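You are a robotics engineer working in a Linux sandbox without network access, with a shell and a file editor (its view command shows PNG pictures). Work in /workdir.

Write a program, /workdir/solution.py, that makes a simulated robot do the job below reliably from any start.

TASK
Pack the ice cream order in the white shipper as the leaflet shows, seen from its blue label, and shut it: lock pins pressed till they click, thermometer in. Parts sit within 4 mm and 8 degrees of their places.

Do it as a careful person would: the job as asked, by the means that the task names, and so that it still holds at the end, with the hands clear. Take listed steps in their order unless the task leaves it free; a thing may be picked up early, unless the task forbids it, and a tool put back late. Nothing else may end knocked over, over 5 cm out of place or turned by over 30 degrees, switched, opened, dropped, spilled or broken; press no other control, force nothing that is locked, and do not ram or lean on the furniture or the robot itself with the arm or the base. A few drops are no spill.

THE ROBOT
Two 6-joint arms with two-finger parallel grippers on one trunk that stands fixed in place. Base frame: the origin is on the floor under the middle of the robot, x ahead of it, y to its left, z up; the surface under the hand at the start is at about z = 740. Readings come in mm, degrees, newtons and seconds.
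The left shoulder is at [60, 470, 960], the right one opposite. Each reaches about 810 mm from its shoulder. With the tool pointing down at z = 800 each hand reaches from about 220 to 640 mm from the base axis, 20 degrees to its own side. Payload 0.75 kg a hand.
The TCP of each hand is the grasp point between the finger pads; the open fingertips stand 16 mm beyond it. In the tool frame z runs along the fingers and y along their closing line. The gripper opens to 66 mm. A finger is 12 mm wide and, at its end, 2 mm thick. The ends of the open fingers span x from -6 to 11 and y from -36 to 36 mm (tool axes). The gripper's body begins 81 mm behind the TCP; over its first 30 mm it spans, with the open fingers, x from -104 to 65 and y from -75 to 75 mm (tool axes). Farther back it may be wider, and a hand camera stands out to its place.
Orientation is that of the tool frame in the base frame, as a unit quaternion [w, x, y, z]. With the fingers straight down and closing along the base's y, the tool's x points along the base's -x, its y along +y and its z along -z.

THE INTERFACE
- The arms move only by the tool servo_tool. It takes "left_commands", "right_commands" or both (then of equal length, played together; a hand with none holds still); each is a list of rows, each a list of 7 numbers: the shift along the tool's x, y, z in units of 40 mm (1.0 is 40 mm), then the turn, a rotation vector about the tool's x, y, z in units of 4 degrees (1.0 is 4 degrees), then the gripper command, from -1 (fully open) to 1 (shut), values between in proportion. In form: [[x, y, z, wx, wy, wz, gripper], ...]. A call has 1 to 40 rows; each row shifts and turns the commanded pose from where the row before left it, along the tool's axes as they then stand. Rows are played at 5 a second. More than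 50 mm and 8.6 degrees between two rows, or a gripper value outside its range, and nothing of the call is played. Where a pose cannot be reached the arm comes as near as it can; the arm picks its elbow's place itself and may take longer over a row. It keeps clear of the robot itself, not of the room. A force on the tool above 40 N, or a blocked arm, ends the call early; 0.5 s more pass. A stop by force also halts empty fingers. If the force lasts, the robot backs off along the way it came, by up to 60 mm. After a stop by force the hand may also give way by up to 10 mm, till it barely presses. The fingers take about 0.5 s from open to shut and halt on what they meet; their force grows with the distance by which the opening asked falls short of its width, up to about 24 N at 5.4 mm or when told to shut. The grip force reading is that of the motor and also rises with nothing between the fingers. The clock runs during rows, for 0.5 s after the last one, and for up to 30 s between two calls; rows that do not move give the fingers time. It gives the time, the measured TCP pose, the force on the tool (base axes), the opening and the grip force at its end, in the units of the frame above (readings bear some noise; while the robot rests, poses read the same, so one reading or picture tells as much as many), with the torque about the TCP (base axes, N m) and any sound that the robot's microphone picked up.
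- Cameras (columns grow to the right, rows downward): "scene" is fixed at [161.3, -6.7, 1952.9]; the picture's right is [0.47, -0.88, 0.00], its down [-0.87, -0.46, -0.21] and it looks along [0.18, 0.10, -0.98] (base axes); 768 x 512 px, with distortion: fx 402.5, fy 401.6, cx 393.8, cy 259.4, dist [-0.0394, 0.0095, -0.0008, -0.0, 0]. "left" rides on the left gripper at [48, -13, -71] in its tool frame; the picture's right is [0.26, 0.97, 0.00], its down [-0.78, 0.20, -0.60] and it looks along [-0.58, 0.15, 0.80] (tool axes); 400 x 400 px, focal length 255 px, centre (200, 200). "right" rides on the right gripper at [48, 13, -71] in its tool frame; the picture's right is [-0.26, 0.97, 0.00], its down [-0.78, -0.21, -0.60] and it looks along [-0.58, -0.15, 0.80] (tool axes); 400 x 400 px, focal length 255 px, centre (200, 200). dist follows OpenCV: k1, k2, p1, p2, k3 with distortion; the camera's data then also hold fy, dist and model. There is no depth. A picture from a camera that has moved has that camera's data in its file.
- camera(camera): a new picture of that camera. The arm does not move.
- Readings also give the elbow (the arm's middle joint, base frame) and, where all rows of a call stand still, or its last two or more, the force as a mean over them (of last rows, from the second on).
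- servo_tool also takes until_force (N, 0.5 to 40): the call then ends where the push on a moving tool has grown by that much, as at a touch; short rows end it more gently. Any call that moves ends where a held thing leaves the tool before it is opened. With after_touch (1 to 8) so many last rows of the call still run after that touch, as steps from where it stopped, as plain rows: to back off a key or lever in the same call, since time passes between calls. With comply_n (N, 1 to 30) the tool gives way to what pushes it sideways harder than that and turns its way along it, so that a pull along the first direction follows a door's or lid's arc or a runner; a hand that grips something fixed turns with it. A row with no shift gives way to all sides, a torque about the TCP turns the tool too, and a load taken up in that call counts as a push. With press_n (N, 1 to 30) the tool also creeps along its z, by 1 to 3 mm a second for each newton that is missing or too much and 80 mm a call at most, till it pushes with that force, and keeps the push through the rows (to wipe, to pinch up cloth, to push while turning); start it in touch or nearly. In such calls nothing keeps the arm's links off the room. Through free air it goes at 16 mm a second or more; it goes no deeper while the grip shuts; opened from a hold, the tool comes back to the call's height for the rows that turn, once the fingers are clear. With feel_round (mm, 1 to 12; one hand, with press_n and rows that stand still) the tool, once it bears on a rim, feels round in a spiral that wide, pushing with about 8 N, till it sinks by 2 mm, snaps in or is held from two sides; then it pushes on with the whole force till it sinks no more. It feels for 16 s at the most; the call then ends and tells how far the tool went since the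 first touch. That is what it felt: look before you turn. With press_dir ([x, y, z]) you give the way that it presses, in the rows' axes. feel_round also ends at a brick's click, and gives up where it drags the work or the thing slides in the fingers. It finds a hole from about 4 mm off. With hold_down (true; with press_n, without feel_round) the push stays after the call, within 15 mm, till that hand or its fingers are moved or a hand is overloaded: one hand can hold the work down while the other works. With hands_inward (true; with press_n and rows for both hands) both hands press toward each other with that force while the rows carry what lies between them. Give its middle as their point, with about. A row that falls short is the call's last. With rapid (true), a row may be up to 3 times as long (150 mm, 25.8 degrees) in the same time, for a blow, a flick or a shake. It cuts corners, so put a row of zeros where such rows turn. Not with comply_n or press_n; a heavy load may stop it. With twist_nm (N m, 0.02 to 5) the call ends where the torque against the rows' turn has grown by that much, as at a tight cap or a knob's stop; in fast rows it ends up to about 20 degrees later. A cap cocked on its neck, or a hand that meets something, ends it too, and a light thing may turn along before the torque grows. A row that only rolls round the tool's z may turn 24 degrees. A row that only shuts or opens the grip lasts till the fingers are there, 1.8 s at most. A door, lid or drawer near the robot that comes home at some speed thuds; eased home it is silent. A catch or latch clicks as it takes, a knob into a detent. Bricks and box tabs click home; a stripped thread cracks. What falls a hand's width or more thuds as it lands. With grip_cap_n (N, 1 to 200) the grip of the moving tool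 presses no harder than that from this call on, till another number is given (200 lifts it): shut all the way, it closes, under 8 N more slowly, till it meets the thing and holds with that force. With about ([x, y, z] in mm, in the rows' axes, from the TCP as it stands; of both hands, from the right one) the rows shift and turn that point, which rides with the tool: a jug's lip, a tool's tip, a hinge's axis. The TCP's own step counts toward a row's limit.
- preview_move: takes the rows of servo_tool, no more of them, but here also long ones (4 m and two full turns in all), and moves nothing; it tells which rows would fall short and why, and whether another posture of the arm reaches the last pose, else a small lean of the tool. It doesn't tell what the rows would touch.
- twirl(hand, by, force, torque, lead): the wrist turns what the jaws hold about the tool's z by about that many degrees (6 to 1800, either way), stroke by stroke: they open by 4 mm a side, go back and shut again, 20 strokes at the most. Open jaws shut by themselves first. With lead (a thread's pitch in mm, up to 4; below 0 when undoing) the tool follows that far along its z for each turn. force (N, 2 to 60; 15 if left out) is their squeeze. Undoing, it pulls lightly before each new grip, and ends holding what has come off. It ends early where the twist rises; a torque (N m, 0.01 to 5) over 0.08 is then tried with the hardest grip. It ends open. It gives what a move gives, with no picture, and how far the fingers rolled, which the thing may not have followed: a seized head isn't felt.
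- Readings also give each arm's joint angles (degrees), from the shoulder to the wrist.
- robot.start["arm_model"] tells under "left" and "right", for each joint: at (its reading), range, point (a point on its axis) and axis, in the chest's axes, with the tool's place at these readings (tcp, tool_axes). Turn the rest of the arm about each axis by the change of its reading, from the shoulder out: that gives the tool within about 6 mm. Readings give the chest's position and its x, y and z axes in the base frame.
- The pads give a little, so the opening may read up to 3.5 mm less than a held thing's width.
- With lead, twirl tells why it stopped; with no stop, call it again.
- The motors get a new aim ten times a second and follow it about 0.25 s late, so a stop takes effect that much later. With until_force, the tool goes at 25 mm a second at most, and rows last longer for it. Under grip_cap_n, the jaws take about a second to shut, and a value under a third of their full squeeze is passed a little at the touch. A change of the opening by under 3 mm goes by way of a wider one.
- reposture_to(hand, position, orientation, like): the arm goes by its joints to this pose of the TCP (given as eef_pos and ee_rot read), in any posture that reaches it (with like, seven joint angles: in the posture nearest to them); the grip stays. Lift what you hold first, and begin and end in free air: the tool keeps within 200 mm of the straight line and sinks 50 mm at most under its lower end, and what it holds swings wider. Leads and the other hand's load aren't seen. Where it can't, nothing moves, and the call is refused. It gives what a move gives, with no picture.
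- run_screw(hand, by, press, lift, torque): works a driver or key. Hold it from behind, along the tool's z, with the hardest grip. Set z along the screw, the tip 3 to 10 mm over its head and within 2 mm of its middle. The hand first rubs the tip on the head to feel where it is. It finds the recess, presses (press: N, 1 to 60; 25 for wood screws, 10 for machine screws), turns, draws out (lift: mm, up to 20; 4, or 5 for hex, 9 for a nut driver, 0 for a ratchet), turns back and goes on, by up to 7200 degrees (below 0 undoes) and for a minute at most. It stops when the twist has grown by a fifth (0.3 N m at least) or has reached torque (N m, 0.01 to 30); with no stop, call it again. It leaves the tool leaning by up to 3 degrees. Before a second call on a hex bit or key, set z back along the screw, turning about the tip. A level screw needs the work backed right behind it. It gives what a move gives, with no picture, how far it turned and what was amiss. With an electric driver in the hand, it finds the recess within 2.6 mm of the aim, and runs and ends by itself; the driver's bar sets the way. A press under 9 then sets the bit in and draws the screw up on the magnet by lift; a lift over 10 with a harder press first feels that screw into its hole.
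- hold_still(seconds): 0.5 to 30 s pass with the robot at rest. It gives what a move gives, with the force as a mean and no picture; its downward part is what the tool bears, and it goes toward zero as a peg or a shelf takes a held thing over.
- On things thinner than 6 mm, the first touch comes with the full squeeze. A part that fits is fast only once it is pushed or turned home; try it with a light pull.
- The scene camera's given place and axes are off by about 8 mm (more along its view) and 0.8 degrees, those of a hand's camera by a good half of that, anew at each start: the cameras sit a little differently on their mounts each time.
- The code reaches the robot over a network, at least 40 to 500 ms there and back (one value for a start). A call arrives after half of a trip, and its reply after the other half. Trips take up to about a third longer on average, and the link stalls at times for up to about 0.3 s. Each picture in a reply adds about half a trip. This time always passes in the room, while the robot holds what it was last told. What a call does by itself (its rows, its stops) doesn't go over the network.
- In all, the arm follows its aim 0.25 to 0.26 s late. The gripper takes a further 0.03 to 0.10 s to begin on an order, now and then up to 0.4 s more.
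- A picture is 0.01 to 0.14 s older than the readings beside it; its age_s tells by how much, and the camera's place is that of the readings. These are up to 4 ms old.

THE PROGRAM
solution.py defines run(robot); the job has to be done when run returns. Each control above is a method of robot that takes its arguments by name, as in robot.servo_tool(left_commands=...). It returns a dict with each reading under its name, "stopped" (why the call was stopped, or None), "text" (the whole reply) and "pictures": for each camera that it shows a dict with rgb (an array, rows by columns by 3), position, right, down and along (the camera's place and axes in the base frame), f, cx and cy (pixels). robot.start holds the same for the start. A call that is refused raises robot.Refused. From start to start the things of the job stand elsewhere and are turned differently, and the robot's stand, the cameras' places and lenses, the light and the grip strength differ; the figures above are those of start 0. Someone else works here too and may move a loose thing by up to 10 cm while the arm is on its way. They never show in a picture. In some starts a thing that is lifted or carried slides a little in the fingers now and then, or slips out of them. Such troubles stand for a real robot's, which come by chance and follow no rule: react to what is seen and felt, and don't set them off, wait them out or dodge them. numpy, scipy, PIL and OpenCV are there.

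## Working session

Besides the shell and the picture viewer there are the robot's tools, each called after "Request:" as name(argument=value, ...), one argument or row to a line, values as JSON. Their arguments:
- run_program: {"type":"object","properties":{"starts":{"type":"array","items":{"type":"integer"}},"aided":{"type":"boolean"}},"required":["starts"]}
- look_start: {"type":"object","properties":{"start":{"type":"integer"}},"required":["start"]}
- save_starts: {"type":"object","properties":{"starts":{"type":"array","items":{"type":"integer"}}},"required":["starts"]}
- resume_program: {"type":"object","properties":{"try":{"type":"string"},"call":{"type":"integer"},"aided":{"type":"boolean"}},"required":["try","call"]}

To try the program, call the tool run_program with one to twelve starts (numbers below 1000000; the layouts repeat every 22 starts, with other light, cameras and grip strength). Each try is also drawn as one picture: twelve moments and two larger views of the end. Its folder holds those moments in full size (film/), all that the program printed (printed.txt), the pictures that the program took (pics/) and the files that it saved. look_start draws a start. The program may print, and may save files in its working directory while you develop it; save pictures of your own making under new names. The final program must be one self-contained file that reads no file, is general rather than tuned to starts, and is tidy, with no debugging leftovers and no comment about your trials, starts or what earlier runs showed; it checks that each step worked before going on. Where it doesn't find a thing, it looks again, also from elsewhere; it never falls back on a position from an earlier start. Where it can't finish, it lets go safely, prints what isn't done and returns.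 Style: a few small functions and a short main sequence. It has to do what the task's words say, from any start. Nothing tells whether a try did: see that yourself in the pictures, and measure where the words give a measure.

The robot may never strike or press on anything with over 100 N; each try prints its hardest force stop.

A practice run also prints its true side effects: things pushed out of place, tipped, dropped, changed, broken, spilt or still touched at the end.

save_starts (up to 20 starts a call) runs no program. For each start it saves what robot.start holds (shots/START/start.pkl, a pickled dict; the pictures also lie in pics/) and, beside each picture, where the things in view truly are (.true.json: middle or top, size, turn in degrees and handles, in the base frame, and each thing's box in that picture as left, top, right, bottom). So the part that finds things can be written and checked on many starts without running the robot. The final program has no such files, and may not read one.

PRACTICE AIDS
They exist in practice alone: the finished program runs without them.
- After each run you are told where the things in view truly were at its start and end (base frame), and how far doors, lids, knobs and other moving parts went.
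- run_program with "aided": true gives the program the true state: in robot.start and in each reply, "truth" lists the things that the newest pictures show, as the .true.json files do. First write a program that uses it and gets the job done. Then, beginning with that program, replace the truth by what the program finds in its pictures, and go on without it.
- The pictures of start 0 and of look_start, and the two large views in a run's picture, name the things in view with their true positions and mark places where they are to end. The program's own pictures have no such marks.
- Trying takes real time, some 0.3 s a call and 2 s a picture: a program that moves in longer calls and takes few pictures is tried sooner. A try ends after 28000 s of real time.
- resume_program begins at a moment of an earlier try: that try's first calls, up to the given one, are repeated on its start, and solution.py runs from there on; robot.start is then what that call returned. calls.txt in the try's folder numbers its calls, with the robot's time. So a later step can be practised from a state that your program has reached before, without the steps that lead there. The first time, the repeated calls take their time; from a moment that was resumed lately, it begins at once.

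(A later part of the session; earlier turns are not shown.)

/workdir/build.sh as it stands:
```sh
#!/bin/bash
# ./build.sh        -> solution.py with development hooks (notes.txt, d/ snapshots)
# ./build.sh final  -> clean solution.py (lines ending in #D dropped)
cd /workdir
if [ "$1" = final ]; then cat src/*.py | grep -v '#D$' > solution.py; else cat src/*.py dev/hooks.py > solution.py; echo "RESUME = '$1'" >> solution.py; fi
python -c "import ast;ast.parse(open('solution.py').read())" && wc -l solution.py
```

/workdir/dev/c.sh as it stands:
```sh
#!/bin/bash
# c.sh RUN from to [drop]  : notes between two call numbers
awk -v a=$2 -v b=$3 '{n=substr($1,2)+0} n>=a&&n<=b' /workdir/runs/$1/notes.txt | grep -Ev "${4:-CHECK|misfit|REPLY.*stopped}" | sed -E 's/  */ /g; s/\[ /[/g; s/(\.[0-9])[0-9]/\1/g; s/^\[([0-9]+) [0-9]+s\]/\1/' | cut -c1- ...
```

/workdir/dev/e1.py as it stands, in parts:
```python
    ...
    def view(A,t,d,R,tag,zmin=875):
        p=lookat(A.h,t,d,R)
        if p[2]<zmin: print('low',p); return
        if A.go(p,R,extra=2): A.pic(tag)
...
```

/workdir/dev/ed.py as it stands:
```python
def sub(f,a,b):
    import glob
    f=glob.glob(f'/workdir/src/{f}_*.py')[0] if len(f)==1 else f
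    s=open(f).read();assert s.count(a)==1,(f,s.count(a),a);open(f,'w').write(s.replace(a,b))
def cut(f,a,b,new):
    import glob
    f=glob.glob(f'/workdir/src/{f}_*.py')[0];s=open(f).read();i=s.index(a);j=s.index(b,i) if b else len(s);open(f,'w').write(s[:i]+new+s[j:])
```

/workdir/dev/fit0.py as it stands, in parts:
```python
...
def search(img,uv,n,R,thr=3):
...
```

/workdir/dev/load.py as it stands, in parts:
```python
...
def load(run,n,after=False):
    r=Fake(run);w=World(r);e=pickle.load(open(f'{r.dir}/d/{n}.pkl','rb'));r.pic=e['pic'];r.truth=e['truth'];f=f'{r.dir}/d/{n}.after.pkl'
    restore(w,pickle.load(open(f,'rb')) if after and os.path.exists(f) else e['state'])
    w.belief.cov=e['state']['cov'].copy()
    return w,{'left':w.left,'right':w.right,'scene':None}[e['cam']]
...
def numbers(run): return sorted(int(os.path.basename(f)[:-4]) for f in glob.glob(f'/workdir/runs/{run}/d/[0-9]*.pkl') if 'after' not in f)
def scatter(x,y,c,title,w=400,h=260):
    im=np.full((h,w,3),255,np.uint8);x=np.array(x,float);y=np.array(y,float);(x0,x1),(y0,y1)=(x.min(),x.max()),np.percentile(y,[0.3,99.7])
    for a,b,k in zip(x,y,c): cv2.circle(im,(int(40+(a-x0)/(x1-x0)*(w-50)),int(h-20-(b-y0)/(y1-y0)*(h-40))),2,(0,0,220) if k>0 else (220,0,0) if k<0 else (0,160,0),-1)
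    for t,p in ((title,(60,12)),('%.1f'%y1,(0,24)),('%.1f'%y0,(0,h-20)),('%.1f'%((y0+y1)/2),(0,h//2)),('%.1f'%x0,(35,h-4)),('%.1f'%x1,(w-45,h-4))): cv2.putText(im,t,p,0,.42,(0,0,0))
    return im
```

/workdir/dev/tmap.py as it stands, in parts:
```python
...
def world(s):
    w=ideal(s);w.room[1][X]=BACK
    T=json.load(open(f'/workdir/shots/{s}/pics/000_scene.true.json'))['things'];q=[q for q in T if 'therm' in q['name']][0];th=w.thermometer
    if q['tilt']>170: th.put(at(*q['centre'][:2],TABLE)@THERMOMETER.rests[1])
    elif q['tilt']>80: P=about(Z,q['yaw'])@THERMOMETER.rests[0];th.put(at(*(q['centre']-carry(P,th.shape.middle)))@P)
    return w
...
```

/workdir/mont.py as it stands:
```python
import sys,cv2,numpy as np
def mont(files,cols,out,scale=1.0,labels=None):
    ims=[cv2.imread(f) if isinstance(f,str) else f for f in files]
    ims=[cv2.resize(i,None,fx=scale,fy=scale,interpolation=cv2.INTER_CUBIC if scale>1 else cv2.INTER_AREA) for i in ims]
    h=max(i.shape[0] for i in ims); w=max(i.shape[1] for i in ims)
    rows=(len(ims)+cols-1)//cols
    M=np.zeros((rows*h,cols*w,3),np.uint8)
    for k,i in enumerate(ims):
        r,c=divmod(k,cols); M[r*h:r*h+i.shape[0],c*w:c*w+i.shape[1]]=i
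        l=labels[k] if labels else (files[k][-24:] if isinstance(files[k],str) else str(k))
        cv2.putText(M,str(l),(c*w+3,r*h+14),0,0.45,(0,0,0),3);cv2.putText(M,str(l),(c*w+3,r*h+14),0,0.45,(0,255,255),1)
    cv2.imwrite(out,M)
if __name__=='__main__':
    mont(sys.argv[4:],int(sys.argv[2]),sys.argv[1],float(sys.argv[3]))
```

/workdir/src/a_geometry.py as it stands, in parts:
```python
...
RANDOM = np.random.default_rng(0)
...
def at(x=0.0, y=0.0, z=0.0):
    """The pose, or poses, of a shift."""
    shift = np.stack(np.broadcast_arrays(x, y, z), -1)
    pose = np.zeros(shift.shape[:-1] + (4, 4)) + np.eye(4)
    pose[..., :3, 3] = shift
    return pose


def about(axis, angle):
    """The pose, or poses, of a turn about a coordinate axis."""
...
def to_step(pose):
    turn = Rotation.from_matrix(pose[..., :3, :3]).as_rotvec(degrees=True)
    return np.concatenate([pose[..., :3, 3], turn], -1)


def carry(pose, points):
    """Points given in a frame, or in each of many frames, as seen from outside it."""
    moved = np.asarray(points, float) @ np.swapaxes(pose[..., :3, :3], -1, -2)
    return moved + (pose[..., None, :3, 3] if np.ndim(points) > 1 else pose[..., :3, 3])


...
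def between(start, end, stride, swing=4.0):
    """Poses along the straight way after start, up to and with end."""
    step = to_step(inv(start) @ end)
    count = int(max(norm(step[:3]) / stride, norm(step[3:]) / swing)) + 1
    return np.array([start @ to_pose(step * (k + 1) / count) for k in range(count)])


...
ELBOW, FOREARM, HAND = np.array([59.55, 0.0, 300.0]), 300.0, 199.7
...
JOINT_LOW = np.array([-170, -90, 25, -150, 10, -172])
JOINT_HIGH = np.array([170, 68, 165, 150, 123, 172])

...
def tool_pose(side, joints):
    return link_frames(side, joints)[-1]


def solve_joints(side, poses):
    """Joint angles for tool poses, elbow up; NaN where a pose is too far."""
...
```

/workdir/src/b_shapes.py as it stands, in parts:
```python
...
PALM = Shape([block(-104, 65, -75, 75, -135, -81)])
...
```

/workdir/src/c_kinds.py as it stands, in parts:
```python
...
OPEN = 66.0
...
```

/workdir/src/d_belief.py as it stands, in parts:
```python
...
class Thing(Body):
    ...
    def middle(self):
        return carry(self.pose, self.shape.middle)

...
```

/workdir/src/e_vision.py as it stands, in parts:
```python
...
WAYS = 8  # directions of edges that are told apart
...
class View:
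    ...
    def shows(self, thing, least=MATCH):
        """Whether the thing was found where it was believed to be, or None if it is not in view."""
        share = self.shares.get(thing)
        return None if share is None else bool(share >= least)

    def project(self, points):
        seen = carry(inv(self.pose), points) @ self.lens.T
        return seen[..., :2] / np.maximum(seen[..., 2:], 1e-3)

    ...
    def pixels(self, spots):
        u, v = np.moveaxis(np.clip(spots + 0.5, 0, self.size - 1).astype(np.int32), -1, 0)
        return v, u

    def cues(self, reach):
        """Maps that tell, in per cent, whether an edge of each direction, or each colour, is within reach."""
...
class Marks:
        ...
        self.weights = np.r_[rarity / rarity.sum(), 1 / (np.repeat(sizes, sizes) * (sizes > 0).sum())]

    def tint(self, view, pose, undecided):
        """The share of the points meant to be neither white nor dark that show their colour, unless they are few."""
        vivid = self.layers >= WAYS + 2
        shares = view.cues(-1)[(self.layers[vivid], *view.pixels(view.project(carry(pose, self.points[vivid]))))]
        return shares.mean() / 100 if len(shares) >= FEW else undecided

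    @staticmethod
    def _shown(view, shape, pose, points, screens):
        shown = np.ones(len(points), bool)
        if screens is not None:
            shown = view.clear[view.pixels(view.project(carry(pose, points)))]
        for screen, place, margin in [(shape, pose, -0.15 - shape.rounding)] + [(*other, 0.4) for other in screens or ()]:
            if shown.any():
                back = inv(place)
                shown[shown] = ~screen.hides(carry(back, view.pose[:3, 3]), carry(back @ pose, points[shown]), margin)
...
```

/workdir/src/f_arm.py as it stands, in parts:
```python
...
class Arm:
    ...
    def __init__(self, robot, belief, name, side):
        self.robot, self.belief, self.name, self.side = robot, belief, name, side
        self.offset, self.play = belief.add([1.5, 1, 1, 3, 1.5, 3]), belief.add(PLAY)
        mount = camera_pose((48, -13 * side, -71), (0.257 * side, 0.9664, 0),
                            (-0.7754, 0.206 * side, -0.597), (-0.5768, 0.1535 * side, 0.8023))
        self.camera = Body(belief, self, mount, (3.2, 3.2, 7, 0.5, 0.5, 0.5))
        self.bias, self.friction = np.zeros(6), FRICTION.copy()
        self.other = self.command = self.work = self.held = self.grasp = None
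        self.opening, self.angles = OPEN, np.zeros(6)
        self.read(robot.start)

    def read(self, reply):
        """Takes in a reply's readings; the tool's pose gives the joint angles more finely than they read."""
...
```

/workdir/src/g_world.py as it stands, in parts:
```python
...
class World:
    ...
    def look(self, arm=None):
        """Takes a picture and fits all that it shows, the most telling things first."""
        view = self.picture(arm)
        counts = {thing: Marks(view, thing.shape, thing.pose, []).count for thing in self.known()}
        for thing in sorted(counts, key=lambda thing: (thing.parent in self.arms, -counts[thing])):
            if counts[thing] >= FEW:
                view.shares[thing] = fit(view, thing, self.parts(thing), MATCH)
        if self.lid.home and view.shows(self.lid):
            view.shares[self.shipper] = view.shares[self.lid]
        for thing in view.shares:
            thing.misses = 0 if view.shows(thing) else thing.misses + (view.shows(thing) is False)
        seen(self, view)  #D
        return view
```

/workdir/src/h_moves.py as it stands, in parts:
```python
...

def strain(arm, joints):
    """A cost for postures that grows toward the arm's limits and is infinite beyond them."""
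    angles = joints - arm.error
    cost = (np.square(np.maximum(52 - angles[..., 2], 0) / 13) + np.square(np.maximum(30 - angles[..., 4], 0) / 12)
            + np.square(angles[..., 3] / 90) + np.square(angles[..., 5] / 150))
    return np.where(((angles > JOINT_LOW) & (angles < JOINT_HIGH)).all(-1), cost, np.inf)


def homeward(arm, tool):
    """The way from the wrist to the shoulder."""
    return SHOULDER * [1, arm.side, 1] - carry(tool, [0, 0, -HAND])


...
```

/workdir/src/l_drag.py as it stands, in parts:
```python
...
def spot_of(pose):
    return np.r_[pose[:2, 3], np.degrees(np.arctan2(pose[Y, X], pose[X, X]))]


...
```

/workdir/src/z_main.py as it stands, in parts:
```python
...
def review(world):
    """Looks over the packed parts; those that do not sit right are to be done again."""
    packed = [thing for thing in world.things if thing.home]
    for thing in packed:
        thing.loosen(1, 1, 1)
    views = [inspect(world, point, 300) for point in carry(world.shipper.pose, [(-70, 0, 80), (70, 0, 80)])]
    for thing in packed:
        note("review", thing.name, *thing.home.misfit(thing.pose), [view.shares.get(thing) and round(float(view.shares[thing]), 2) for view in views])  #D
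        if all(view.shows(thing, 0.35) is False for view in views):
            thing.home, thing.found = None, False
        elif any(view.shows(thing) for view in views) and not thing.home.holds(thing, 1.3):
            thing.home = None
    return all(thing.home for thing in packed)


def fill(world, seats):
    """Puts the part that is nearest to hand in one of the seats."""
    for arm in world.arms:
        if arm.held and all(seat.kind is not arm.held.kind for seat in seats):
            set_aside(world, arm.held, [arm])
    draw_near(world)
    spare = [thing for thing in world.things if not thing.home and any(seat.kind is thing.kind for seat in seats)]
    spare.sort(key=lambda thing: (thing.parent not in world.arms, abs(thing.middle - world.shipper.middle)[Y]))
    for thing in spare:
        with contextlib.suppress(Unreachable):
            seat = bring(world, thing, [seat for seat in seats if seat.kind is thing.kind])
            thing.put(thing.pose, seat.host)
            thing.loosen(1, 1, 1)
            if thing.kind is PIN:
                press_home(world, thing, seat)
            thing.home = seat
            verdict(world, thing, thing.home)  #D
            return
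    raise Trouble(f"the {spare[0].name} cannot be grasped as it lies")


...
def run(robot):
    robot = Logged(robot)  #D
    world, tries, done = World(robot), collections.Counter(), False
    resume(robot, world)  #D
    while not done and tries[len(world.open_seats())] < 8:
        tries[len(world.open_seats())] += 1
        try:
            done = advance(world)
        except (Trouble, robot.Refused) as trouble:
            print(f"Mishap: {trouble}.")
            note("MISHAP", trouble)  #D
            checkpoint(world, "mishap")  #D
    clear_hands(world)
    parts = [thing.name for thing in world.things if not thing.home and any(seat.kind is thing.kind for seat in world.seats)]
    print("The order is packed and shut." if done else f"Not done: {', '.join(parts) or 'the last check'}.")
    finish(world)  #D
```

View /workdir/runs/025_start38/film.png

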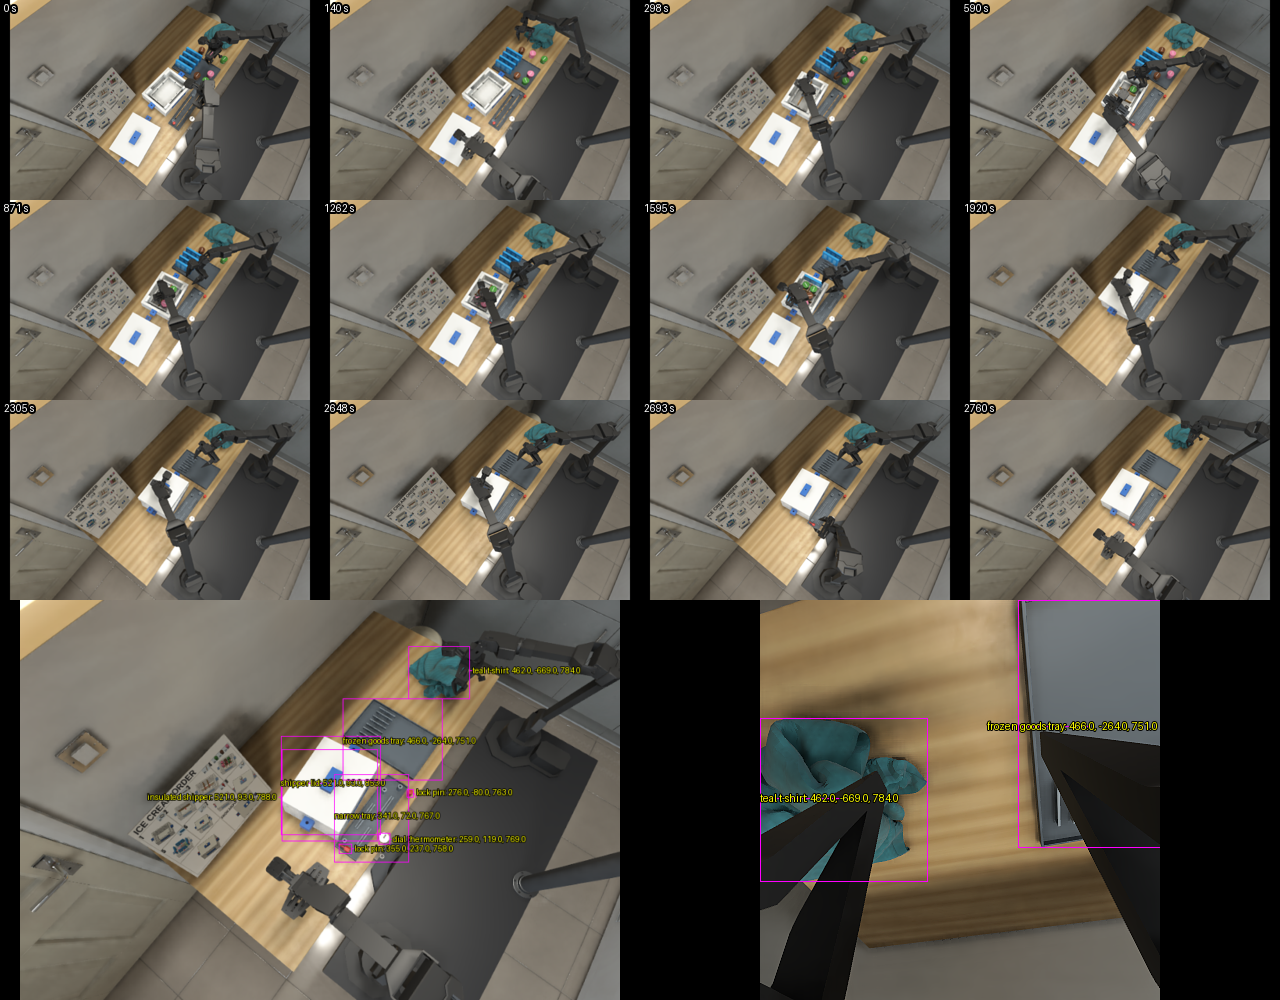

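```bash
cd /workdir && cat src/a_geometry.py > solution.py && cat >> solution.py <<'EOF'
import pickle
def run(robot):
    r=robot.start;w,x,y,z=r['left_ee_rot'];P=at(*r['left_eef_pos']);P[:3,:3]=Rotation.from_quat([x,y,z,w]).as_matrix()
    out=[]
    for k in range(330):
        y=RANDOM.uniform(30,560);z=RANDOM.uniform(750,900);lean=RANDOM.choice([0,20,35,45,55]);head=RANDOM.uniform(-60,60);spin=RANDOM.choice([0,0,0,90,-90,150,-150])
        R=about(Z,head)@about(Y,180-lean)@about(Z,spin)
        x0=330+200*np.sin(np.radians(lean))*np.cos(np.radians(head))
        poses=list(between(P,at(x0,y,z)@R,200,30))+[at(x0-10*i,y,z)@R for i in range(1,31)]
        rows=[[*(to_step(inv(a)@b)/[40,40,40,4,4,4]).tolist(),-1] for a,b in zip([P]+poses,poses)]
        try: t=robot.preview_move(left_commands=rows[:40])['text']
        except robot.Refused as e: t='REFUSED '+str(e)
        out.append((poses,t))
    pickle.dump(out,open('out.pkl','wb'))
EOF
```

```text
(no output)
```

Request:
run_program(
  starts=[38],
  aided=true,
)

```text
start 38: the program ran to its end; ended at 43 s after 330 calls; force stops 0; side effects: none; picture: runs/026_start38/film.png
truly, at the start (base frame, mm): insulated shipper middle [531.0, 62.0, 788.0], turned -94.0 degrees; shipper lid middle [498.0, 476.0, 768.0], turned -83.0 degrees; slim ice brick middle [549.0, -190.0, 789.0], turned 0.0 degrees; slim ice brick middle [549.0, -240.0, 789.0], turned 0.0 degrees; slim ice brick middle [549.0, -290.0, 789.0], turned 0.0 degrees; slim ice brick middle [549.0, -340.0, 789.0], turned 0.0 degrees; strawberry ice cream cup middle [341.0, -265.0, 774.0], turned -90.0 degrees; strawberry ice cream cup middle [428.0, -452.0, 766.0], turned 123.0 degrees; chocolate ice cream cup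 middle [521.0, -427.0, 766.0], turned -70.0 degrees; chocolate ice cream cup middle [419.0, -190.0, 774.0], turned -90.0 degrees; pistachio ice cream cup middle [341.0, -190.0, 774.0], turned -40.0 degrees; pistachio ice cream cup middle [323.0, -462.0, 766.0], turned -97.0 degrees; long card divider middle [356.0, 90.0, 768.0], turned -90.0 degrees; short card divider middle [314.0, 168.0, 768.0], turned -90.0 degrees; short card divider middle [314.0, 12.0, 768.0], turned -90.0 degrees; dial thermometer middle [259.0, 119.0, 769.0], turned -170.0 degrees
truly, at the end (base frame, mm): insulated shipper middle [531.0, 62.0, 788.0], turned -94.0 degrees; shipper lid middle [498.0, 476.0, 768.0], turned -83.0 degrees; slim ice brick middle [549.0, -190.0, 789.0], turned 0.0 degrees; slim ice brick middle [549.0, -240.0, 789.0], turned 0.0 degrees; slim ice brick middle [549.0, -290.0, 789.0], turned 0.0 degrees; slim ice brick middle [549.0, -340.0, 789.0], turned 0.0 degrees; strawberry ice cream cup middle [341.0, -265.0, 774.0], turned -90.0 degrees; strawberry ice cream cup middle [428.0, -452.0, 766.0], turned 123.0 degrees; chocolate ice cream cup middle [521.0, -427.0, 766.0], turned -70.0 degrees; chocolate ice cream cup middle [419.0, -190.0, 774.0], turned -90.0 degrees; pistachio ice cream cup middle [341.0, -190.0, 774.0], turned -40.0 degrees; pistachio ice cream cup middle [323.0, -462.0, 766.0], turned -97.0 degrees; long card divider middle [356.0, 90.0, 768.0], turned -90.0 degrees; short card divider middle [314.0, 168.0, 768.0], turned -90.0 degrees; short card divider middle [314.0, 12.0, 768.0], turned -90.0 degrees; dial thermometer middle [259.0, 119.0, 769.0], turned -170.0 degrees
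```

```bash
cd /workdir && ./build.sh && python - <<'EOF'
import pickle
o=pickle.load(open('runs/026_start38/out.pkl','rb'))
for p,t in o[:3]: print(len(p),t[:600].replace('\n',' / '));print()
EOF
```

```text
2081 solution.py
33 left hand would fall short: row 15, 16, 17, 18, 19, 20, 21, 22, 23, 24, 25, 26, 27, 28, 29, 30, 31, 32, 33 (row 15: the arm would meet the robot's body; short by 4.0 mm and 0.0 degrees; no clear posture reaches the last pose from here)

35 left hand would fall short: row 11, 12, 13, 14, 15, 16, 17, 18, 19, 20, 21, 22, 23, 24, 25, 26, 27, 28, 29, 30, 31, 32, 33, 34, 35 (row 11: joint 6 at its end (1 is at the shoulder); short by 10.0 mm and 1.0 degrees; no clear posture reaches the last pose from here)

36 left hand would fall short: row 21, 22, 23, 24, 25, 26, 27, 28, 29, 30, 31, 32, 33, 34, 35, 36 (row 21: joint 6 at its end (1 is at the shoulder); short by 6.0 mm and 0.0 degrees; another posture of the arm reaches the last pose)
```

```bash
cd /workdir && cat > dev/body.py <<'EOF'
exec(open('/workdir/dev/load.py').read())
import re
o=pickle.load(open('runs/026_start38/out.pkl','rb'));B=[];OK=[];why=collections.defaultdict(list)
for p,t in o:
    m=re.search(r'\(row (\d+): ([^;]*); short by ([\d.]+)',t)
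    if not m: why[t[:30]].append(np.zeros(6));OK+=p[-30:];continue
    k=int(m[1])-1;P=at(float(m[3]))@p[k];why[m[2][:30]].append(solve_joints(1,P))
    if k>len(p)-30:
        OK+=p[len(p)-30:k]
        if 'body' in m[2]: B.append(P)
B=np.array(B);OK=np.array(OK)
if __name__=='__main__':
  for k,v in why.items(): print(k,len(v),np.nanmin(v,0).round(),np.nanmax(v,0).round())
  for P in sorted(B,key=lambda P:carry(P,[0,0,-HAND])[1])[::3]:
    print('q',solve_joints(1,P).round(),'tcp',P[:3,3].round(),'wr',carry(P,[0,0,-HAND]).round(),'x',P[:3,0].round(1))
EOF
python dev/body.py | sed -E 's/  */ /g; s/\. / /g; s/\.\]/]/g' | head -70
```

```text
the arm would meet the robot's 178 [ -68 -49 74 -153 4 -177] [ 99 55 174 170 93 175]
joint 6 at its end (1 is at th 72 [ -36 -28 40 -159 2 -179] [ 85 63 170 175 75 180]
the arm can't take that pose f 22 [ -16 -7 92 -179 1 -175] [ 45 44 156 174 31 164]
every row is in reach 42 [0 0 0 0 0 0] [0 0 0 0 0 0]
joint 4, 6 at its end (1 is at 5 [ 24 -32 147 -179 6 -177] [ 60 1 173 177 23 180]
joint 5 at its end (1 is at th 1 [ 58 53 29 -18 128 -21] [ 58 53 29 -18 128 -21]
joint 4 at its end (1 is at th 9 [ -7 -10 123 -179 4 -38] [ 43 40 158 179 43 92]
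joint 2 at its end (1 is at th 1 [62 nan nan nan nan nan] [62 nan nan nan nan nan]
q [ 80 55 74 -53 80 132] tcp [297 43 778] wr [152 -33 892] x [-0.5 -0.3 -0.8]
q [ 89 41 87 -40 92 142] tcp [192 95 846] wr [ 64 -8 961] x [-0.4 -0.4 -0.8]
q [ 87 31 96 -34 72 127] tcp [190 72 848] wr [ 85 25 1011] x [-0.7 -0.3 -0.6]
q [ 67 38 92 -0 50 175] tcp [241 45 769] wr [241 45 968] x [ 0.3 -1 -0 ]
q [ 79 34 105 -33 89 154] tcp [220 204 838] wr [137 63 952] x [-0.3 -0.5 -0.8]
q [ 70 28 102 -0 51 56] tcp [204 71 807] wr [ 204 71 1007] x [-1 0.2 -0 ]
q [ 71 21 105 -0 54 84] tcp [194 88 844] wr [ 194 88 1043] x [-1 -0.2 -0 ]
q [ 73 27 112 -31 38 -58] tcp [240 92 787] wr [172 99 975] x [0.9 0.4 0.3]
q [ 70 26 112 -27 30 154] tcp [255 77 796] wr [194 109 983] x [-0.5 -0.9 -0 ]
q [ 68 30 121 -84 24 34] tcp [294 104 762] wr [188 148 926] x [ 0.4 0.9 -0 ]
q [ 70 22 124 -28 43 -80] tcp [226 197 777] wr [172 156 965] x [1 0.1 0.3]
q [ 73 32 125 -53 67 67] tcp [276 268 794] wr [155 158 908] x [-0.7 0.7 -0 ]
q [ 69 12 126 -16 24 122] tcp [219 117 831] wr [ 175 170 1019] x [-0.8 -0.6 -0 ]
q [ 61 10 125 -0 46 3] tcp [214 187 836] wr [ 214 187 1036] x [-0.5 0.9 -0 ]
q [ 62 15 129 -23 49 138] tcp [241 251 803] wr [205 193 990] x [-0.5 -0.8 -0.3]
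q [ 62 37 128 -153 41 81] tcp [331 95 761] wr [206 200 876] x [ 0.6 0.8 -0 ]
q [ 58 16 129 -0 35 -95] tcp [224 206 787] wr [224 206 987] x [0.9 0.5 0 ]
q [ 74 25 137 -96 51 68] tcp [300 198 807] wr [136 207 921] x [ 0.1 1 -0 ]
q [ 57 36 129 -59 62 -46] tcp [319 350 765] wr [226 216 879] x [0.7 0.1 0.7]
q [ 74 9 142 -110 27 49] tcp [241 141 844] wr [129 227 985] x [ 0.6 0.8 -0 ]
q [ 76 -1 147 -70 29 23] tcp [220 207 849] wr [ 115 254 1013] x [ 0.4 0.9 -0 ]
q [ 53 13 139 -44 50 -64] tcp [282 356 808] wr [221 259 971] x [0.8 0.3 0.5]
q [ 63 -0 148 -33 39 121] tcp [219 309 820] wr [ 160 274 1007] x [-0.8 -0.5 -0.3]
q [ 92 3 158 -75 47 153] tcp [196 284 832] wr [ 55 297 974] x [-0.7 0.1 -0.7]
q [ 56 25 151 -78 56 175] tcp [291 415 792] wr [172 302 907] x [-0.4 -0.4 -0.8]
q [ 85 -1 162 -74 47 154] tcp [215 328 837] wr [ 74 320 978] x [-0.7 -0 -0.7]
q [ 89 -27 158 -32 71 -75] tcp [163 384 894] wr [ 63 327 1057] x [ 0.9 -0.1 0.5]
q [ 58 19 160 -100 55 88] tcp [297 391 810] wr [144 334 925] x [-0.4 0.9 -0 ]
q [ 41 7 153 88 5 -101] tcp [250 285 779] wr [211 341 967] x [-0.5 0.8 -0.3]
q [ 81 -31 162 -26 43 170] tcp [145 325 866] wr [ 80 347 1053] x [-0.3 -0.9 -0 ]
q [ 70 -10 166 -66 62 153] tcp [246 431 877] wr [104 350 991] x [-0.5 -0.3 -0.8]
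q [ 47 16 161 170 52 -89] tcp [256 218 818] wr [166 355 933] x [-0.8 -0.6 -0 ]
q [ 64 -36 161 -25 49 82] tcp [180 367 876] wr [ 112 364 1064] x [-0.9 -0 -0.3]
q [ 45 -19 161 -34 34 93] tcp [225 394 838] wr [ 161 371 1026] x [-0.9 -0.3 -0.3]
q [ 35 4 160 -70 49 158] tcp [265 497 827] wr [193 376 968] x [-0.4 -0.6 -0.7]
q [ 28 10 157 127 10 -149] tcp [260 332 764] wr [217 386 952] x [-0.6 0.7 -0.3]
q [ 41 -22 167 -79 15 11] tcp [260 368 851] wr [ 148 395 1015] x [ 0.2 1 -0 ]
q [ 20 -3 155 0 28 142] tcp [235 406 798] wr [235 406 997] x [ 0.5 -0.8 0 ]
q [ 19 10 156 -0 13 -129] tcp [231 411 752] wr [231 411 952] x [0.9 0.5 0 ]
q [ 18 6 158 -70 19 -18] tcp [269 466 776] wr [222 416 964] x [0.2 0.9 0.3]
q [ 16 -4 154 -42 29 -101] tcp [277 477 814] wr [ 240 420 1001] x [0.9 0.4 0.3]
q [ 13 4 155 0 21 86] tcp [244 427 775] wr [244 427 974] x [-0.3 -1 -0 ]
q [ 13 -1 158 -98 24 -72] tcp [324 493 821] wr [227 432 984] x [ 0.9 -0 0.5]
q [ 18 -49 165 7 45 -18] tcp [197 409 885] wr [ 139 445 1073] x [-0.8 0.5 -0.3]
q [ 12 -41 168 -42 31 -21] tcp [251 500 882] wr [ 147 452 1046] x [-0.4 0.9 -0 ]
q [ 10 -41 173 72 23 -94] tcp [236 363 884] wr [ 131 458 1026] x [-0.5 0.5 -0.7]
q [ 6 -29 166 -21 27 46] tcp [232 485 843] wr [ 169 459 1031] x [-0.9 -0.4 -0.3]
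q [ 1 -30 162 48 28 133] tcp [276 396 887] wr [ 186 468 1051] x [ 0.9 -0.1 0.5]
q [ -3 -4 163 -57 4 -25] tcp [274 490 797] wr [207 477 985] x [-0.2 1 -0 ]
q [ -7 -18 159 0 39 -16] tcp [212 487 831] wr [ 212 487 1031] x [-1 0.2 -0 ]
q [-11 15 157 133 14 -12] tcp [297 479 750] wr [233 502 938] x [ 0.6 -0.7 0.3]
q [ -26 -10 173 94 52 -159] tcp [256 391 865] wr [145 511 980] x [-0.4 0.4 -0.8]
q [-17 -26 156 -0 50 35] tcp [206 515 863] wr [ 206 515 1062] x [-0.6 -0.8 -0 ]
q [ -16 -2 154 -0 28 -111] tcp [244 524 798] wr [244 524 998] x [0.1 1 0 ]
q [-18 6 155 0 19 79] tcp [241 530 769] wr [241 530 969] x [ 0.1 -1 0 ]
q [ -37 -6 166 77 46 -152] tcp [262 448 841] wr [164 549 982] x [-0.5 0.5 -0.7]
q [-41 -8 162 78 31 19] tcp [280 529 833] wr [172 567 996] x [ 0.5 -0.7 0.5]
q [ -54 13 163 89 55 -174] tcp [285 502 827] wr [147 591 941] x [-0.5 0.3 -0.8]
q [-37 22 144 73 37 53] tcp [321 522 760] wr [250 613 923] x [ 0.8 -0.3 0.5]
q [-68 11 144 44 71 -9] tcp [236 554 855] wr [150 693 970] x [-0.2 -0.7 0.7]/workdir/dev/body.py:13: RuntimeWarning: All-NaN axis encountered
  for k,v in why.items(): print(k,len(v),np.nanmin(v,0).round(),np.nanmax(v,0).round())
```

```bash
cd /workdir && cat > tmp/t.py <<'EOF'
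__name__='x'
exec(open('/workdir/dev/body.py').read())
from scipy.optimize import differential_evolution as de
def ok(P):
    q=solve_joints(1,P);return P[((q>JOINT_LOW)&(q<JOINT_HIGH)).all(1)]
B,OK=ok(B),ok(OK);print(len(B),len(OK))
def room(P,v):
    pts=carry(P,np.array(list(itertools.product([-104,65],[-75,75],[-81,v[2]]))+[[v[3],0,v[4]]]))
    return np.hypot(np.maximum(pts[...,0]-v[0],0),np.maximum(pts[...,2]-v[1],0)).min(-1)
r=de(lambda v:np.mean(abs(room(B,v)-v[5])),[(-50,130),(700,1050),(-200,-81),(0,120),(-200,-50),(30,150)],seed=1,maxiter=200)
print(r.x,r.fun,np.percentile(room(B,r.x),[0,5,25,50,75,95,100]),np.percentile(room(OK,r.x),[0,1,5,25]))
def room2(P,v):
    pts=carry(P,np.array([[v[2],0,v[3]]]))
    return np.hypot(np.maximum(pts[...,0]-v[0],0),np.maximum(pts[...,2]-v[1],0)).min(-1)
r=de(lambda v:np.mean(abs(room2(B,v)-v[4])),[(-50,130),(700,1050),(-100,100),(-200,0),(80,250)],seed=1,maxiter=200)
print(r.x,r.fun,np.percentile(room2(B,r.x),[0,5,25,50,75,95,100]),np.percentile(room2(OK,r.x),[0,1,5,25]))
c=lambda P:carry(P,[r.x[2],0,r.x[3]])
A=np.vstack([c(OK),c(B)]);k=[0]*len(OK)+[1]*len(B)
pm=lambda P:carry(P,PALM.corners)[np.arange(len(P)),carry(P,PALM.corners)[...,0].argmin(1)]
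C=np.vstack([pm(OK),pm(B)])
cv2.imwrite('tmp/a.png',np.vstack([np.hstack([scatter(M[:,1],M[:,0],k,'y-x',600,350),scatter(M[:,2],M[:,0],k,'z-x',600,350)]) for M in (A,C)]))
EOF
python tmp/t.py
```

```text
137 3858
[ 106.78  885.92 -127.39   66.51  -61.89   30.  ] 15.652096605879668 [ 0.    0.    6.72 27.27 39.14 54.79 91.18] [ 0.   0.   0.  45.3]
[128.04 804.97 -18.19 -72.   129.22] 12.935405822371008 [ 70.54  94.67 121.71 129.22 138.79 160.32 177.88] [ 68.81 102.03 125.55 153.45]
```

View /workdir/tmp/a.png

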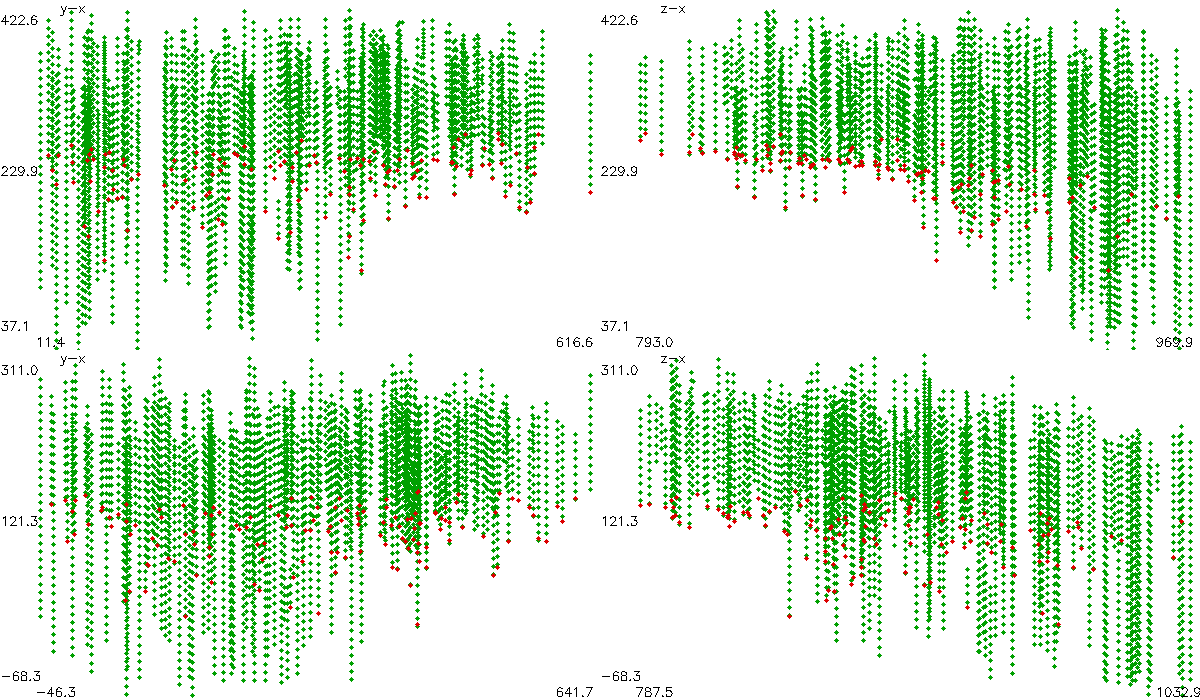

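```bash
cd /workdir && cat > tmp/t.py <<'EOF'
__name__='x'
exec(open('/workdir/dev/body.py').read())
from scipy.optimize import least_squares as ls
def ok(P):
    q=solve_joints(1,P);return P[((q>JOINT_LOW)&(q<JOINT_HIGH)).all(1)]
B,OK=ok(B),ok(OK);far=lambda P:P[solve_joints(1,P)[:,2]<147];B1,OK1=far(B),far(OK);print(len(B1))
def room(P,v):
    s=v[2:].reshape(-1,4);s=np.vstack([s,s*[1,-1,1,1]]);pts=carry(P,s[:,:3])
    return (np.hypot(np.maximum(pts[...,0]-v[0],0),np.maximum(pts[...,2]-v[1],0))-s[:,3]).min(-1)
for K in (2,3,4):
  best=None
  for it in range(25):
    v=np.r_[120,800,RANDOM.uniform([-60,0,-200,40],[60,30,0,110],(K,4)).ravel()]
    r=ls(lambda v:np.r_[room(B1,v),np.minimum(room(OK1[::3],v),0)],v,loss='soft_l1',max_nfev=60)
    if best is None or r.cost<best.cost: best=r
  v=best.x;print(v.round(),np.percentile(room(B1,v),[0,5,25,75,95,100]),room(OK1,v).min().round())
for P in B[room(B,v)>10]: print(solve_joints(1,P).round(),P[:3,3].round(),room(P,v).round())
EOF
timeout 500 python tmp/t.py | head -40
```

```text
68
[158. 812.   0.  27. -19.  50.  -1.  27. -85.  70.] [-13.59  -9.31  -2.24   3.95  14.36  52.01] -11.0
[ 157.  809.    3.   29.  -82.   69. -195.  -84. -113.   -0.    0.   27.  -19.   53.] [-12.74  -7.62  -1.4    3.22   8.07  16.65] -11.0
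[ 158.  806.   -2.   53.  -75.   52.  -72.   11. -116.   58.   -0.   27.  -18.   53.   34.   -0.  -93.   58.] [-10.29  -6.46  -1.36   2.79   5.65  10.5 ] -8.0
[  16.   -0.  160.   71.   14. -110.] [250. 368. 790.] 13.0
[ -7. -18. 159.   0.  39. -16.] [212. 487. 831.] 12.0
[ 53.  13. 139. -44.  50. -64.] [282. 356. 808.] 10.0
[ 35.   4. 160. -70.  49. 158.] [265. 497. 827.] 30.0
[ 89. -27. 158. -32.  71. -75.] [163. 384. 894.] 41.0
[ 13.  -1. 158. -98.  24. -72.] [324. 493. 821.] 28.0
[ -33.  -25.  154.    0.   51. -132.] [193. 557. 867.] 26.0
[  16.   -4.  154.  -42.   29. -101.] [277. 477. 814.] 44.0
[ 18. -49. 165.   7.  45. -18.] [197. 409. 885.] 44.0
[  1. -30. 162.  48.  28. 133.] [276. 396. 887.] 79.0
[   4.    0.  160. -115.   33.  -55.] [328. 550. 836.] 26.0
[  4. -43. 163.   7.  41.  73.] [223. 442. 883.] 38.0
[-14. -32. 153.   0.  60.  78.] [204. 506. 894.] 54.0
[ -0. -20. 156.  -0.  44.  52.] [224. 471. 848.] 21.0
[  32.   -7.  155.  -40.   29. -111.] [273. 410. 823.] 46.0
[ 50. -25. 162. -30.  36.  83.] [212. 382. 849.] 21.0
[ 45. -19. 161. -34.  34.  93.] [225. 394. 838.] 18.0
[-17. -26. 156.  -0.  50.  35.] [206. 515. 863.] 25.0
[-30.  -4. 154.  67.  35.  84.] [316. 495. 840.] 43.0
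[-59. -15. 156.  50.  64.  73.] [245. 513. 891.] 62.0
[ 47. -15. 151.  -0.  43.  43.] [188. 332. 848.] 13.0
[ 17.  -1. 164. -89.  31.  -1.] [276. 512. 811.] 12.0
[ -7.   2. 153.  48.  25.  99.] [291. 437. 799.] 37.0
[-41.  -8. 162.  78.  31.  19.] [280. 529. 833.] 26.0
[  -4.  -32.  162.   23.   37. -150.] [233. 435. 865.] 30.0
[ 81. -31. 162. -26.  43. 170.] [145. 325. 866.] 13.0
[ 40. -33. 154.  -0.  59. 114.] [171. 377. 890.] 48.0
[-55. -19. 158.  42.  58.  80.] [227. 513. 874.] 50.0
[ 19. -15. 155.  -0.  40.  60.] [222. 415. 834.] 12.0
[-24. -15. 162.  39.  26. -88.] [249. 495. 826.] 28.0
[ -44.  -17.  160.   47.   51. -129.] [243. 489. 862.] 38.0
[ 64. -36. 161. -25.  49.  82.] [180. 367. 876.] 35.0
[ 39.   2. 162. -74.  58. 161.] [268. 510. 855.] 36.0
[ 99. -15. 165. -60.  67. 148.] [202. 357. 890.] 45.0
[ 72.  -0. 151. -41.  64. 153.] [211. 387. 856.] 14.0
[-15.  16. 159. 105.  54.  96.] [308. 377. 819.] 21.0
```

```bash
cd /workdir; cat > tmp/e.py <<'EOF'
exec(open('/workdir/dev/ed.py').read())
sub('a','[170, 68, 165, 150, 123, 172]','[170, 68, 148, 150, 123, 172]')
cut('h','def strain(','def homeward(','''TRUNK = np.array([158.0, 808.0])  # x and z of the trunk's upper front edge
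KNUCKLES = np.array([(0, 27, -18), (0, -27, -18), (0, 53, -75), (0, -53, -75), (-77, 0, -116), (40, 0, -93)])


def strain(arm, joints):
    """A cost for postures that grows toward the arm's limits and where it met trouble; infinite beyond the limits."""
    angles = joints - arm.error
    costs, allowed = np.full(angles.shape[:-1], np.inf), ((angles > JOINT_LOW) & (angles < JOINT_HIGH)).all(-1)
    angles = angles[allowed]
    room = norm(np.maximum(carry(tool_pose(arm.side, angles), KNUCKLES)[..., ::2] - TRUNK, 0), axis=2).min(1)
    _, _, elbow, roll, pitch, spin = angles.T
    excesses = [(52 - elbow) / 13, (elbow - 134) / 5, (30 - pitch) / 12, abs(roll) / 90, abs(spin) / 150, (90 - room) / 8]
    costs[allowed] = (np.square(np.maximum(excesses, 0)).sum(0) + np.where(room > 62, 0, np.inf)
                      + sum(3 * np.exp(-norm(angles - other, axis=1) / 30) for other in arm.shunned))
    return costs


''')
sub('f','self.opening, self.angles = OPEN, np.zeros(6)','self.opening, self.angles, self.shunned = OPEN, np.zeros(6), []')
sub('z','''            print(f"Mishap: {trouble}.")
''','''            print(f"Mishap: {trouble}.")
            for arm in world.arms:
                arm.shunned.append(arm.angles)
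''')
sub('z','''            thing.home = seat
''','''            thing.home, world.left.shunned, world.right.shunned = seat, [], []
''')
cut('e','    def tint(','    @staticmethod','''    def tint(self, view, pose, undecided):
        """The share of the coloured points that show their colour, unless they are few; white and dark always pass."""
        layers, points = self.layers[self.count:], carry(pose, self.points[self.count:])
        shares = np.where(layers < WAYS + 2, 1, view.cues(-1)[(layers, *view.pixels(view.project(points)))] / 100)
        return shares.mean() if len(shares) >= FEW else undecided

''')
sub('g','thing.misses + (view.shows(thing) is False)','thing.misses + (view.shows(thing, MISS) is False)')
sub('e','''FEW = 8''','''MISS = 0.35  # a share below this shows it to be gone
FEW = 8''')
sub('z','view.shows(thing, 0.35)','view.shows(thing, MISS)')
EOF
python tmp/e.py; cat > dev/tr.py <<'EOF'
# tr.py RUN thingIdx n n n : belief error against truth after each look
exec(open('/workdir/dev/load.py').read())
run=sys.argv[1];N=numbers(run)
for n in [k for k in N if int(sys.argv[3])<=k<=int(sys.argv[4])]:
    w,arm=load(run,n,True);out=[]
    for i in sys.argv[2].split(','):
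        t=w.things[int(i)];c=[q for q in w.robot.truth or [] if all(k in q['name'] for k in {0:['insul'],2:['narrow'],3:['frozen']}.get(int(i),t.name.split()))]
        if c:
            q=min(c,key=lambda q:norm(q['centre']-t.middle));out+=[q['centre'],q['yaw'],q['tilt'],'err',(t.middle-q['centre']).round(1),'%.1f'%((spot_of(t.pose)[2]-q['yaw']+90)%180-90),'|']
        else: out+=['- est',t.middle.round(1),'|']
    print(n,arm and arm.name[0],*out)
EOF
dev/c.sh 025_start34 190 216 "CHECK|misfit|lower" 20; python dev/tr.py 025_start34 5,6 207 216; dev/c.sh 025_start38 84 99 "CHECK|misfit|lower" 12;  python dev/tr.py 025_start38 4 88 99; dev/c.sh 025_start38 236 246 "CHECK|misfit|lower" 12;  python dev/tr.py 025_start38 5,6 238 246
```

```text
193 over [-0.0 -0.5 1.6 -0.1 -0.0 -0.0] in hand [-1.1 0.1 0.9 -0.0 3.8 -0. ] [3. 35. 81. 1. 70. 10.]
200 look R sh0:88 li1:91 lodi4:74 th19:74 dira2:88 shdi5:90
201 look L sh0:64 shdi5:96
201 entered [1.7 1.6 18.1 -0.0 0.2 -0.1]
210 look R sh0:89 li1:96 lodi4:68 shdi5:83 th19:88 dira2:83
211 look L sh0:89 shdi5:46! lodi4:81
212 look L sh0:87 shdi5:48! lodi4:95
212 MISHAP the short divider has moved
213 look S brtr3:69 sh0:90 li1:96 dira2:70 icbr8:91 icbr7:86 icbr9:89 icbr10:88 picu15:50! stcu11:74 stcu12:78 chcu13:78 picu16:70 chcu14:68 th19:96 lopi18:82 lodi4:67 lo
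213 STOCK short divider False 2
215 look L sh0:88 lodi4:86 shdi5:55 li1:100
215 VERDICT short divider [0.8 1.4 0. ] tilt 0
216 look S brtr3:70 sh0:89 li1:96 dira2:71 icbr8:91 icbr7:87 icbr9:86 icbr10:88 picu15:50! stcu11:75 stcu12:75 chcu13:85 picu16:75 chcu14:67 shdi5:50! lodi4:72 th19:96 lo
216 STOCK pistachio cup True 2
210 r [560.0, 443.0, 778.0] 8.0 0 err [-10.    3.1   0.1] -0.7 | [365.0, 262.0, 768.0] -90.0 0 err [-9.2  3.3  0. ] 0.2 |
211 l [560.0, 443.0, 778.0] 8.0 0 err [-9.7  3.4  0.1] -0.7 | [365.0, 262.0, 768.0] -90.0 0 err [-9.2  3.3  0. ] 0.2 |
212 l [560.0, 443.0, 778.0] 8.0 0 err [-9.6  3.4  0.1] -0.7 | [365.0, 262.0, 768.0] -90.0 0 err [-9.1  3.3  0. ] 0.2 |
213 None [560.0, 443.0, 778.0] 8.0 0 err [-9.6  3.4  0.1] -0.7 | [365.0, 262.0, 768.0] -90.0 0 err [-9.1  3.3  0. ] 0.2 |
215 l [560.0, 443.0, 778.0] 8.0 0 err [-8.6  3.5  0.3] -0.2 | [365.0, 262.0, 768.0] -90.0 0 err [-9.1  3.3  0. ] 0.2 |
216 None [560.0, 443.0, 778.0] 8.0 0 err [-8.6  3.7  0.3] -0.2 | [365.0, 262.0, 768.0] -90.0 0 err [-9.1  3.3  0. ] 0.2 |
86 look L sh0:89 li1:96
86 berth [514.5 94.9 -83.4] [6.8] [515.2 91.7 -83.9] [-0.0 -34.0 -34.0]
86 plan long divider left 0.3 start 0.0 1
88 look L dira2:94 brtr3:97 sh0:78 lodi4:48! shdi6:95 icbr9:99 icbr10:96 icbr8:98 icbr7:100 picu16:100 chcu13:97 stcu12:85 shdi5:100 picu15:98 stcu11:92 lopi17:98 th19:80
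89 look L dira2:93 brtr3:97 sh0:77 lodi4:63 shdi6:96 icbr9:98 icbr10:95 icbr8:98 icbr7:100 picu16:100 chcu13:97 stcu12:85 shdi5:98 picu15:98 stcu11:90 lopi17:96 th19:90
91 look L dira2:95 lodi4:53! brtr3:86 sh0:77 chcu13:100 shdi6:100 shdi5:100 icbr9:95 stcu11:98 picu16:100 stcu12:100 icbr10:96 chcu14:70 picu15:96 icbr8:100
92 look L dira2:93 lodi4:22! brtr3:93 sh0:75 chcu13:100 shdi6:100 shdi5:100 icbr9:97 picu16:98 stcu11:98 stcu12:100 icbr10:92 chcu14:60 picu15:96 icbr8:100
92 MISHAP the long divider has moved
97 look S sh0:89 brtr3:78 li1:86 dira2:66 icbr9:92 icbr7:91 icbr8:90 icbr10:92 picu15:73 stcu12:83 chcu14:67 stcu11:74 chcu13:84 shdi5:0! picu16:71
97 STOCK long divider False 2
99 look L sh0:82 dira2:97 brtr3:91 lodi4:95 icbr7:92 icbr8:92 shdi6:0! icbr9:96 icbr10:84 shdi5:1! chcu13:96 stcu11:80 picu16:100 stcu12:93
99 STOCK short divider True 2
88 l [356.0, 90.0, 768.0] -90.0 0 err [-6.2 -0.2  0. ] -0.3 |
89 l [356.0, 90.0, 768.0] -90.0 0 err [-4.3 -2.3  0.2] -0.3 |
91 l [356.0, 90.0, 768.0] -90.0 0 err [-4.3 -2.4  0.2] -0.3 |
92 l [356.0, 90.0, 768.0] -90.0 0 err [-4.3 -2.4  0.2] -0.3 |
97 None [356.0, 90.0, 768.0] -90.0 0 err [-4.3 -2.4  0.2] -0.3 |
99 l [356.0, 90.0, 768.0] -90.0 0 err [-4.3 -1.6  0.1] -0.1 |
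239 look R sh0:85 dira2:93 lodi4:82 shdi6:90 shdi5:72 li1:79 lopi18:83
240 look L sh0:85 lodi4:95 shdi5:96 shdi6:37!
241 look L sh0:87 lodi4:96 shdi5:98 shdi6:36!
241 MISHAP the short divider has moved
242 look S brtr3:80 li1:87 sh0:89 dira2:77 icbr8:90 shdi5:83 icbr7:93 icbr9:100 lodi4:63 icbr10:100 chcu13:78 picu16:76 lopi18:12! lopi17:92
242 STOCK short divider False 2
244 look L sh0:82 lodi4:92 shdi6:88 shdi5:96 brtr3:96
244 VERDICT short divider [0.2 -0.0 0. ] tilt 0
245 look S brtr3:74 sh0:88 li1:87 dira2:71 icbr8:92 icbr7:91 icbr9:100 shdi5:62 lodi4:68 icbr10:100 chcu13:78 picu16:64 lopi18:15! lopi17:92
245 STOCK lock pin True 2
239 r [518.0, 128.0, 778.0] 7.0 0 err [-5.5 -1.5  0.1] -0.6 | [526.0, 63.0, 778.0] 7.0 0 err [-6.4 -2.5  0. ] -0.8 |
240 l [518.0, 128.0, 778.0] 7.0 0 err [-5.6 -1.3  0.2] -0.6 | [526.0, 63.0, 778.0] 7.0 0 err [-6.5 -2.2 -0. ] -0.8 |
241 l [518.0, 128.0, 778.0] 7.0 0 err [-5.6 -1.2  0.2] -0.6 | [526.0, 63.0, 778.0] 7.0 0 err [-6.5 -2.1 -0. ] -0.7 |
242 None [518.0, 128.0, 778.0] 7.0 0 err [-5.7 -1.1  0.2] -0.6 | [526.0, 63.0, 778.0] 7.0 0 err [-6.5 -2.1 -0. ] -0.7 |
244 l [518.0, 128.0, 778.0] 7.0 0 err [-5.6 -1.1  0.2] -0.7 | [526.0, 63.0, 778.0] 7.0 0 err [-6.  -3.5 -0.1] -0.6 |
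245 None [518.0, 128.0, 778.0] 7.0 0 err [-5.6 -1.   0.2] -0.7 | [526.0, 63.0, 778.0] 7.0 0 err [-6.  -3.4 -0.1] -0.6 |
```

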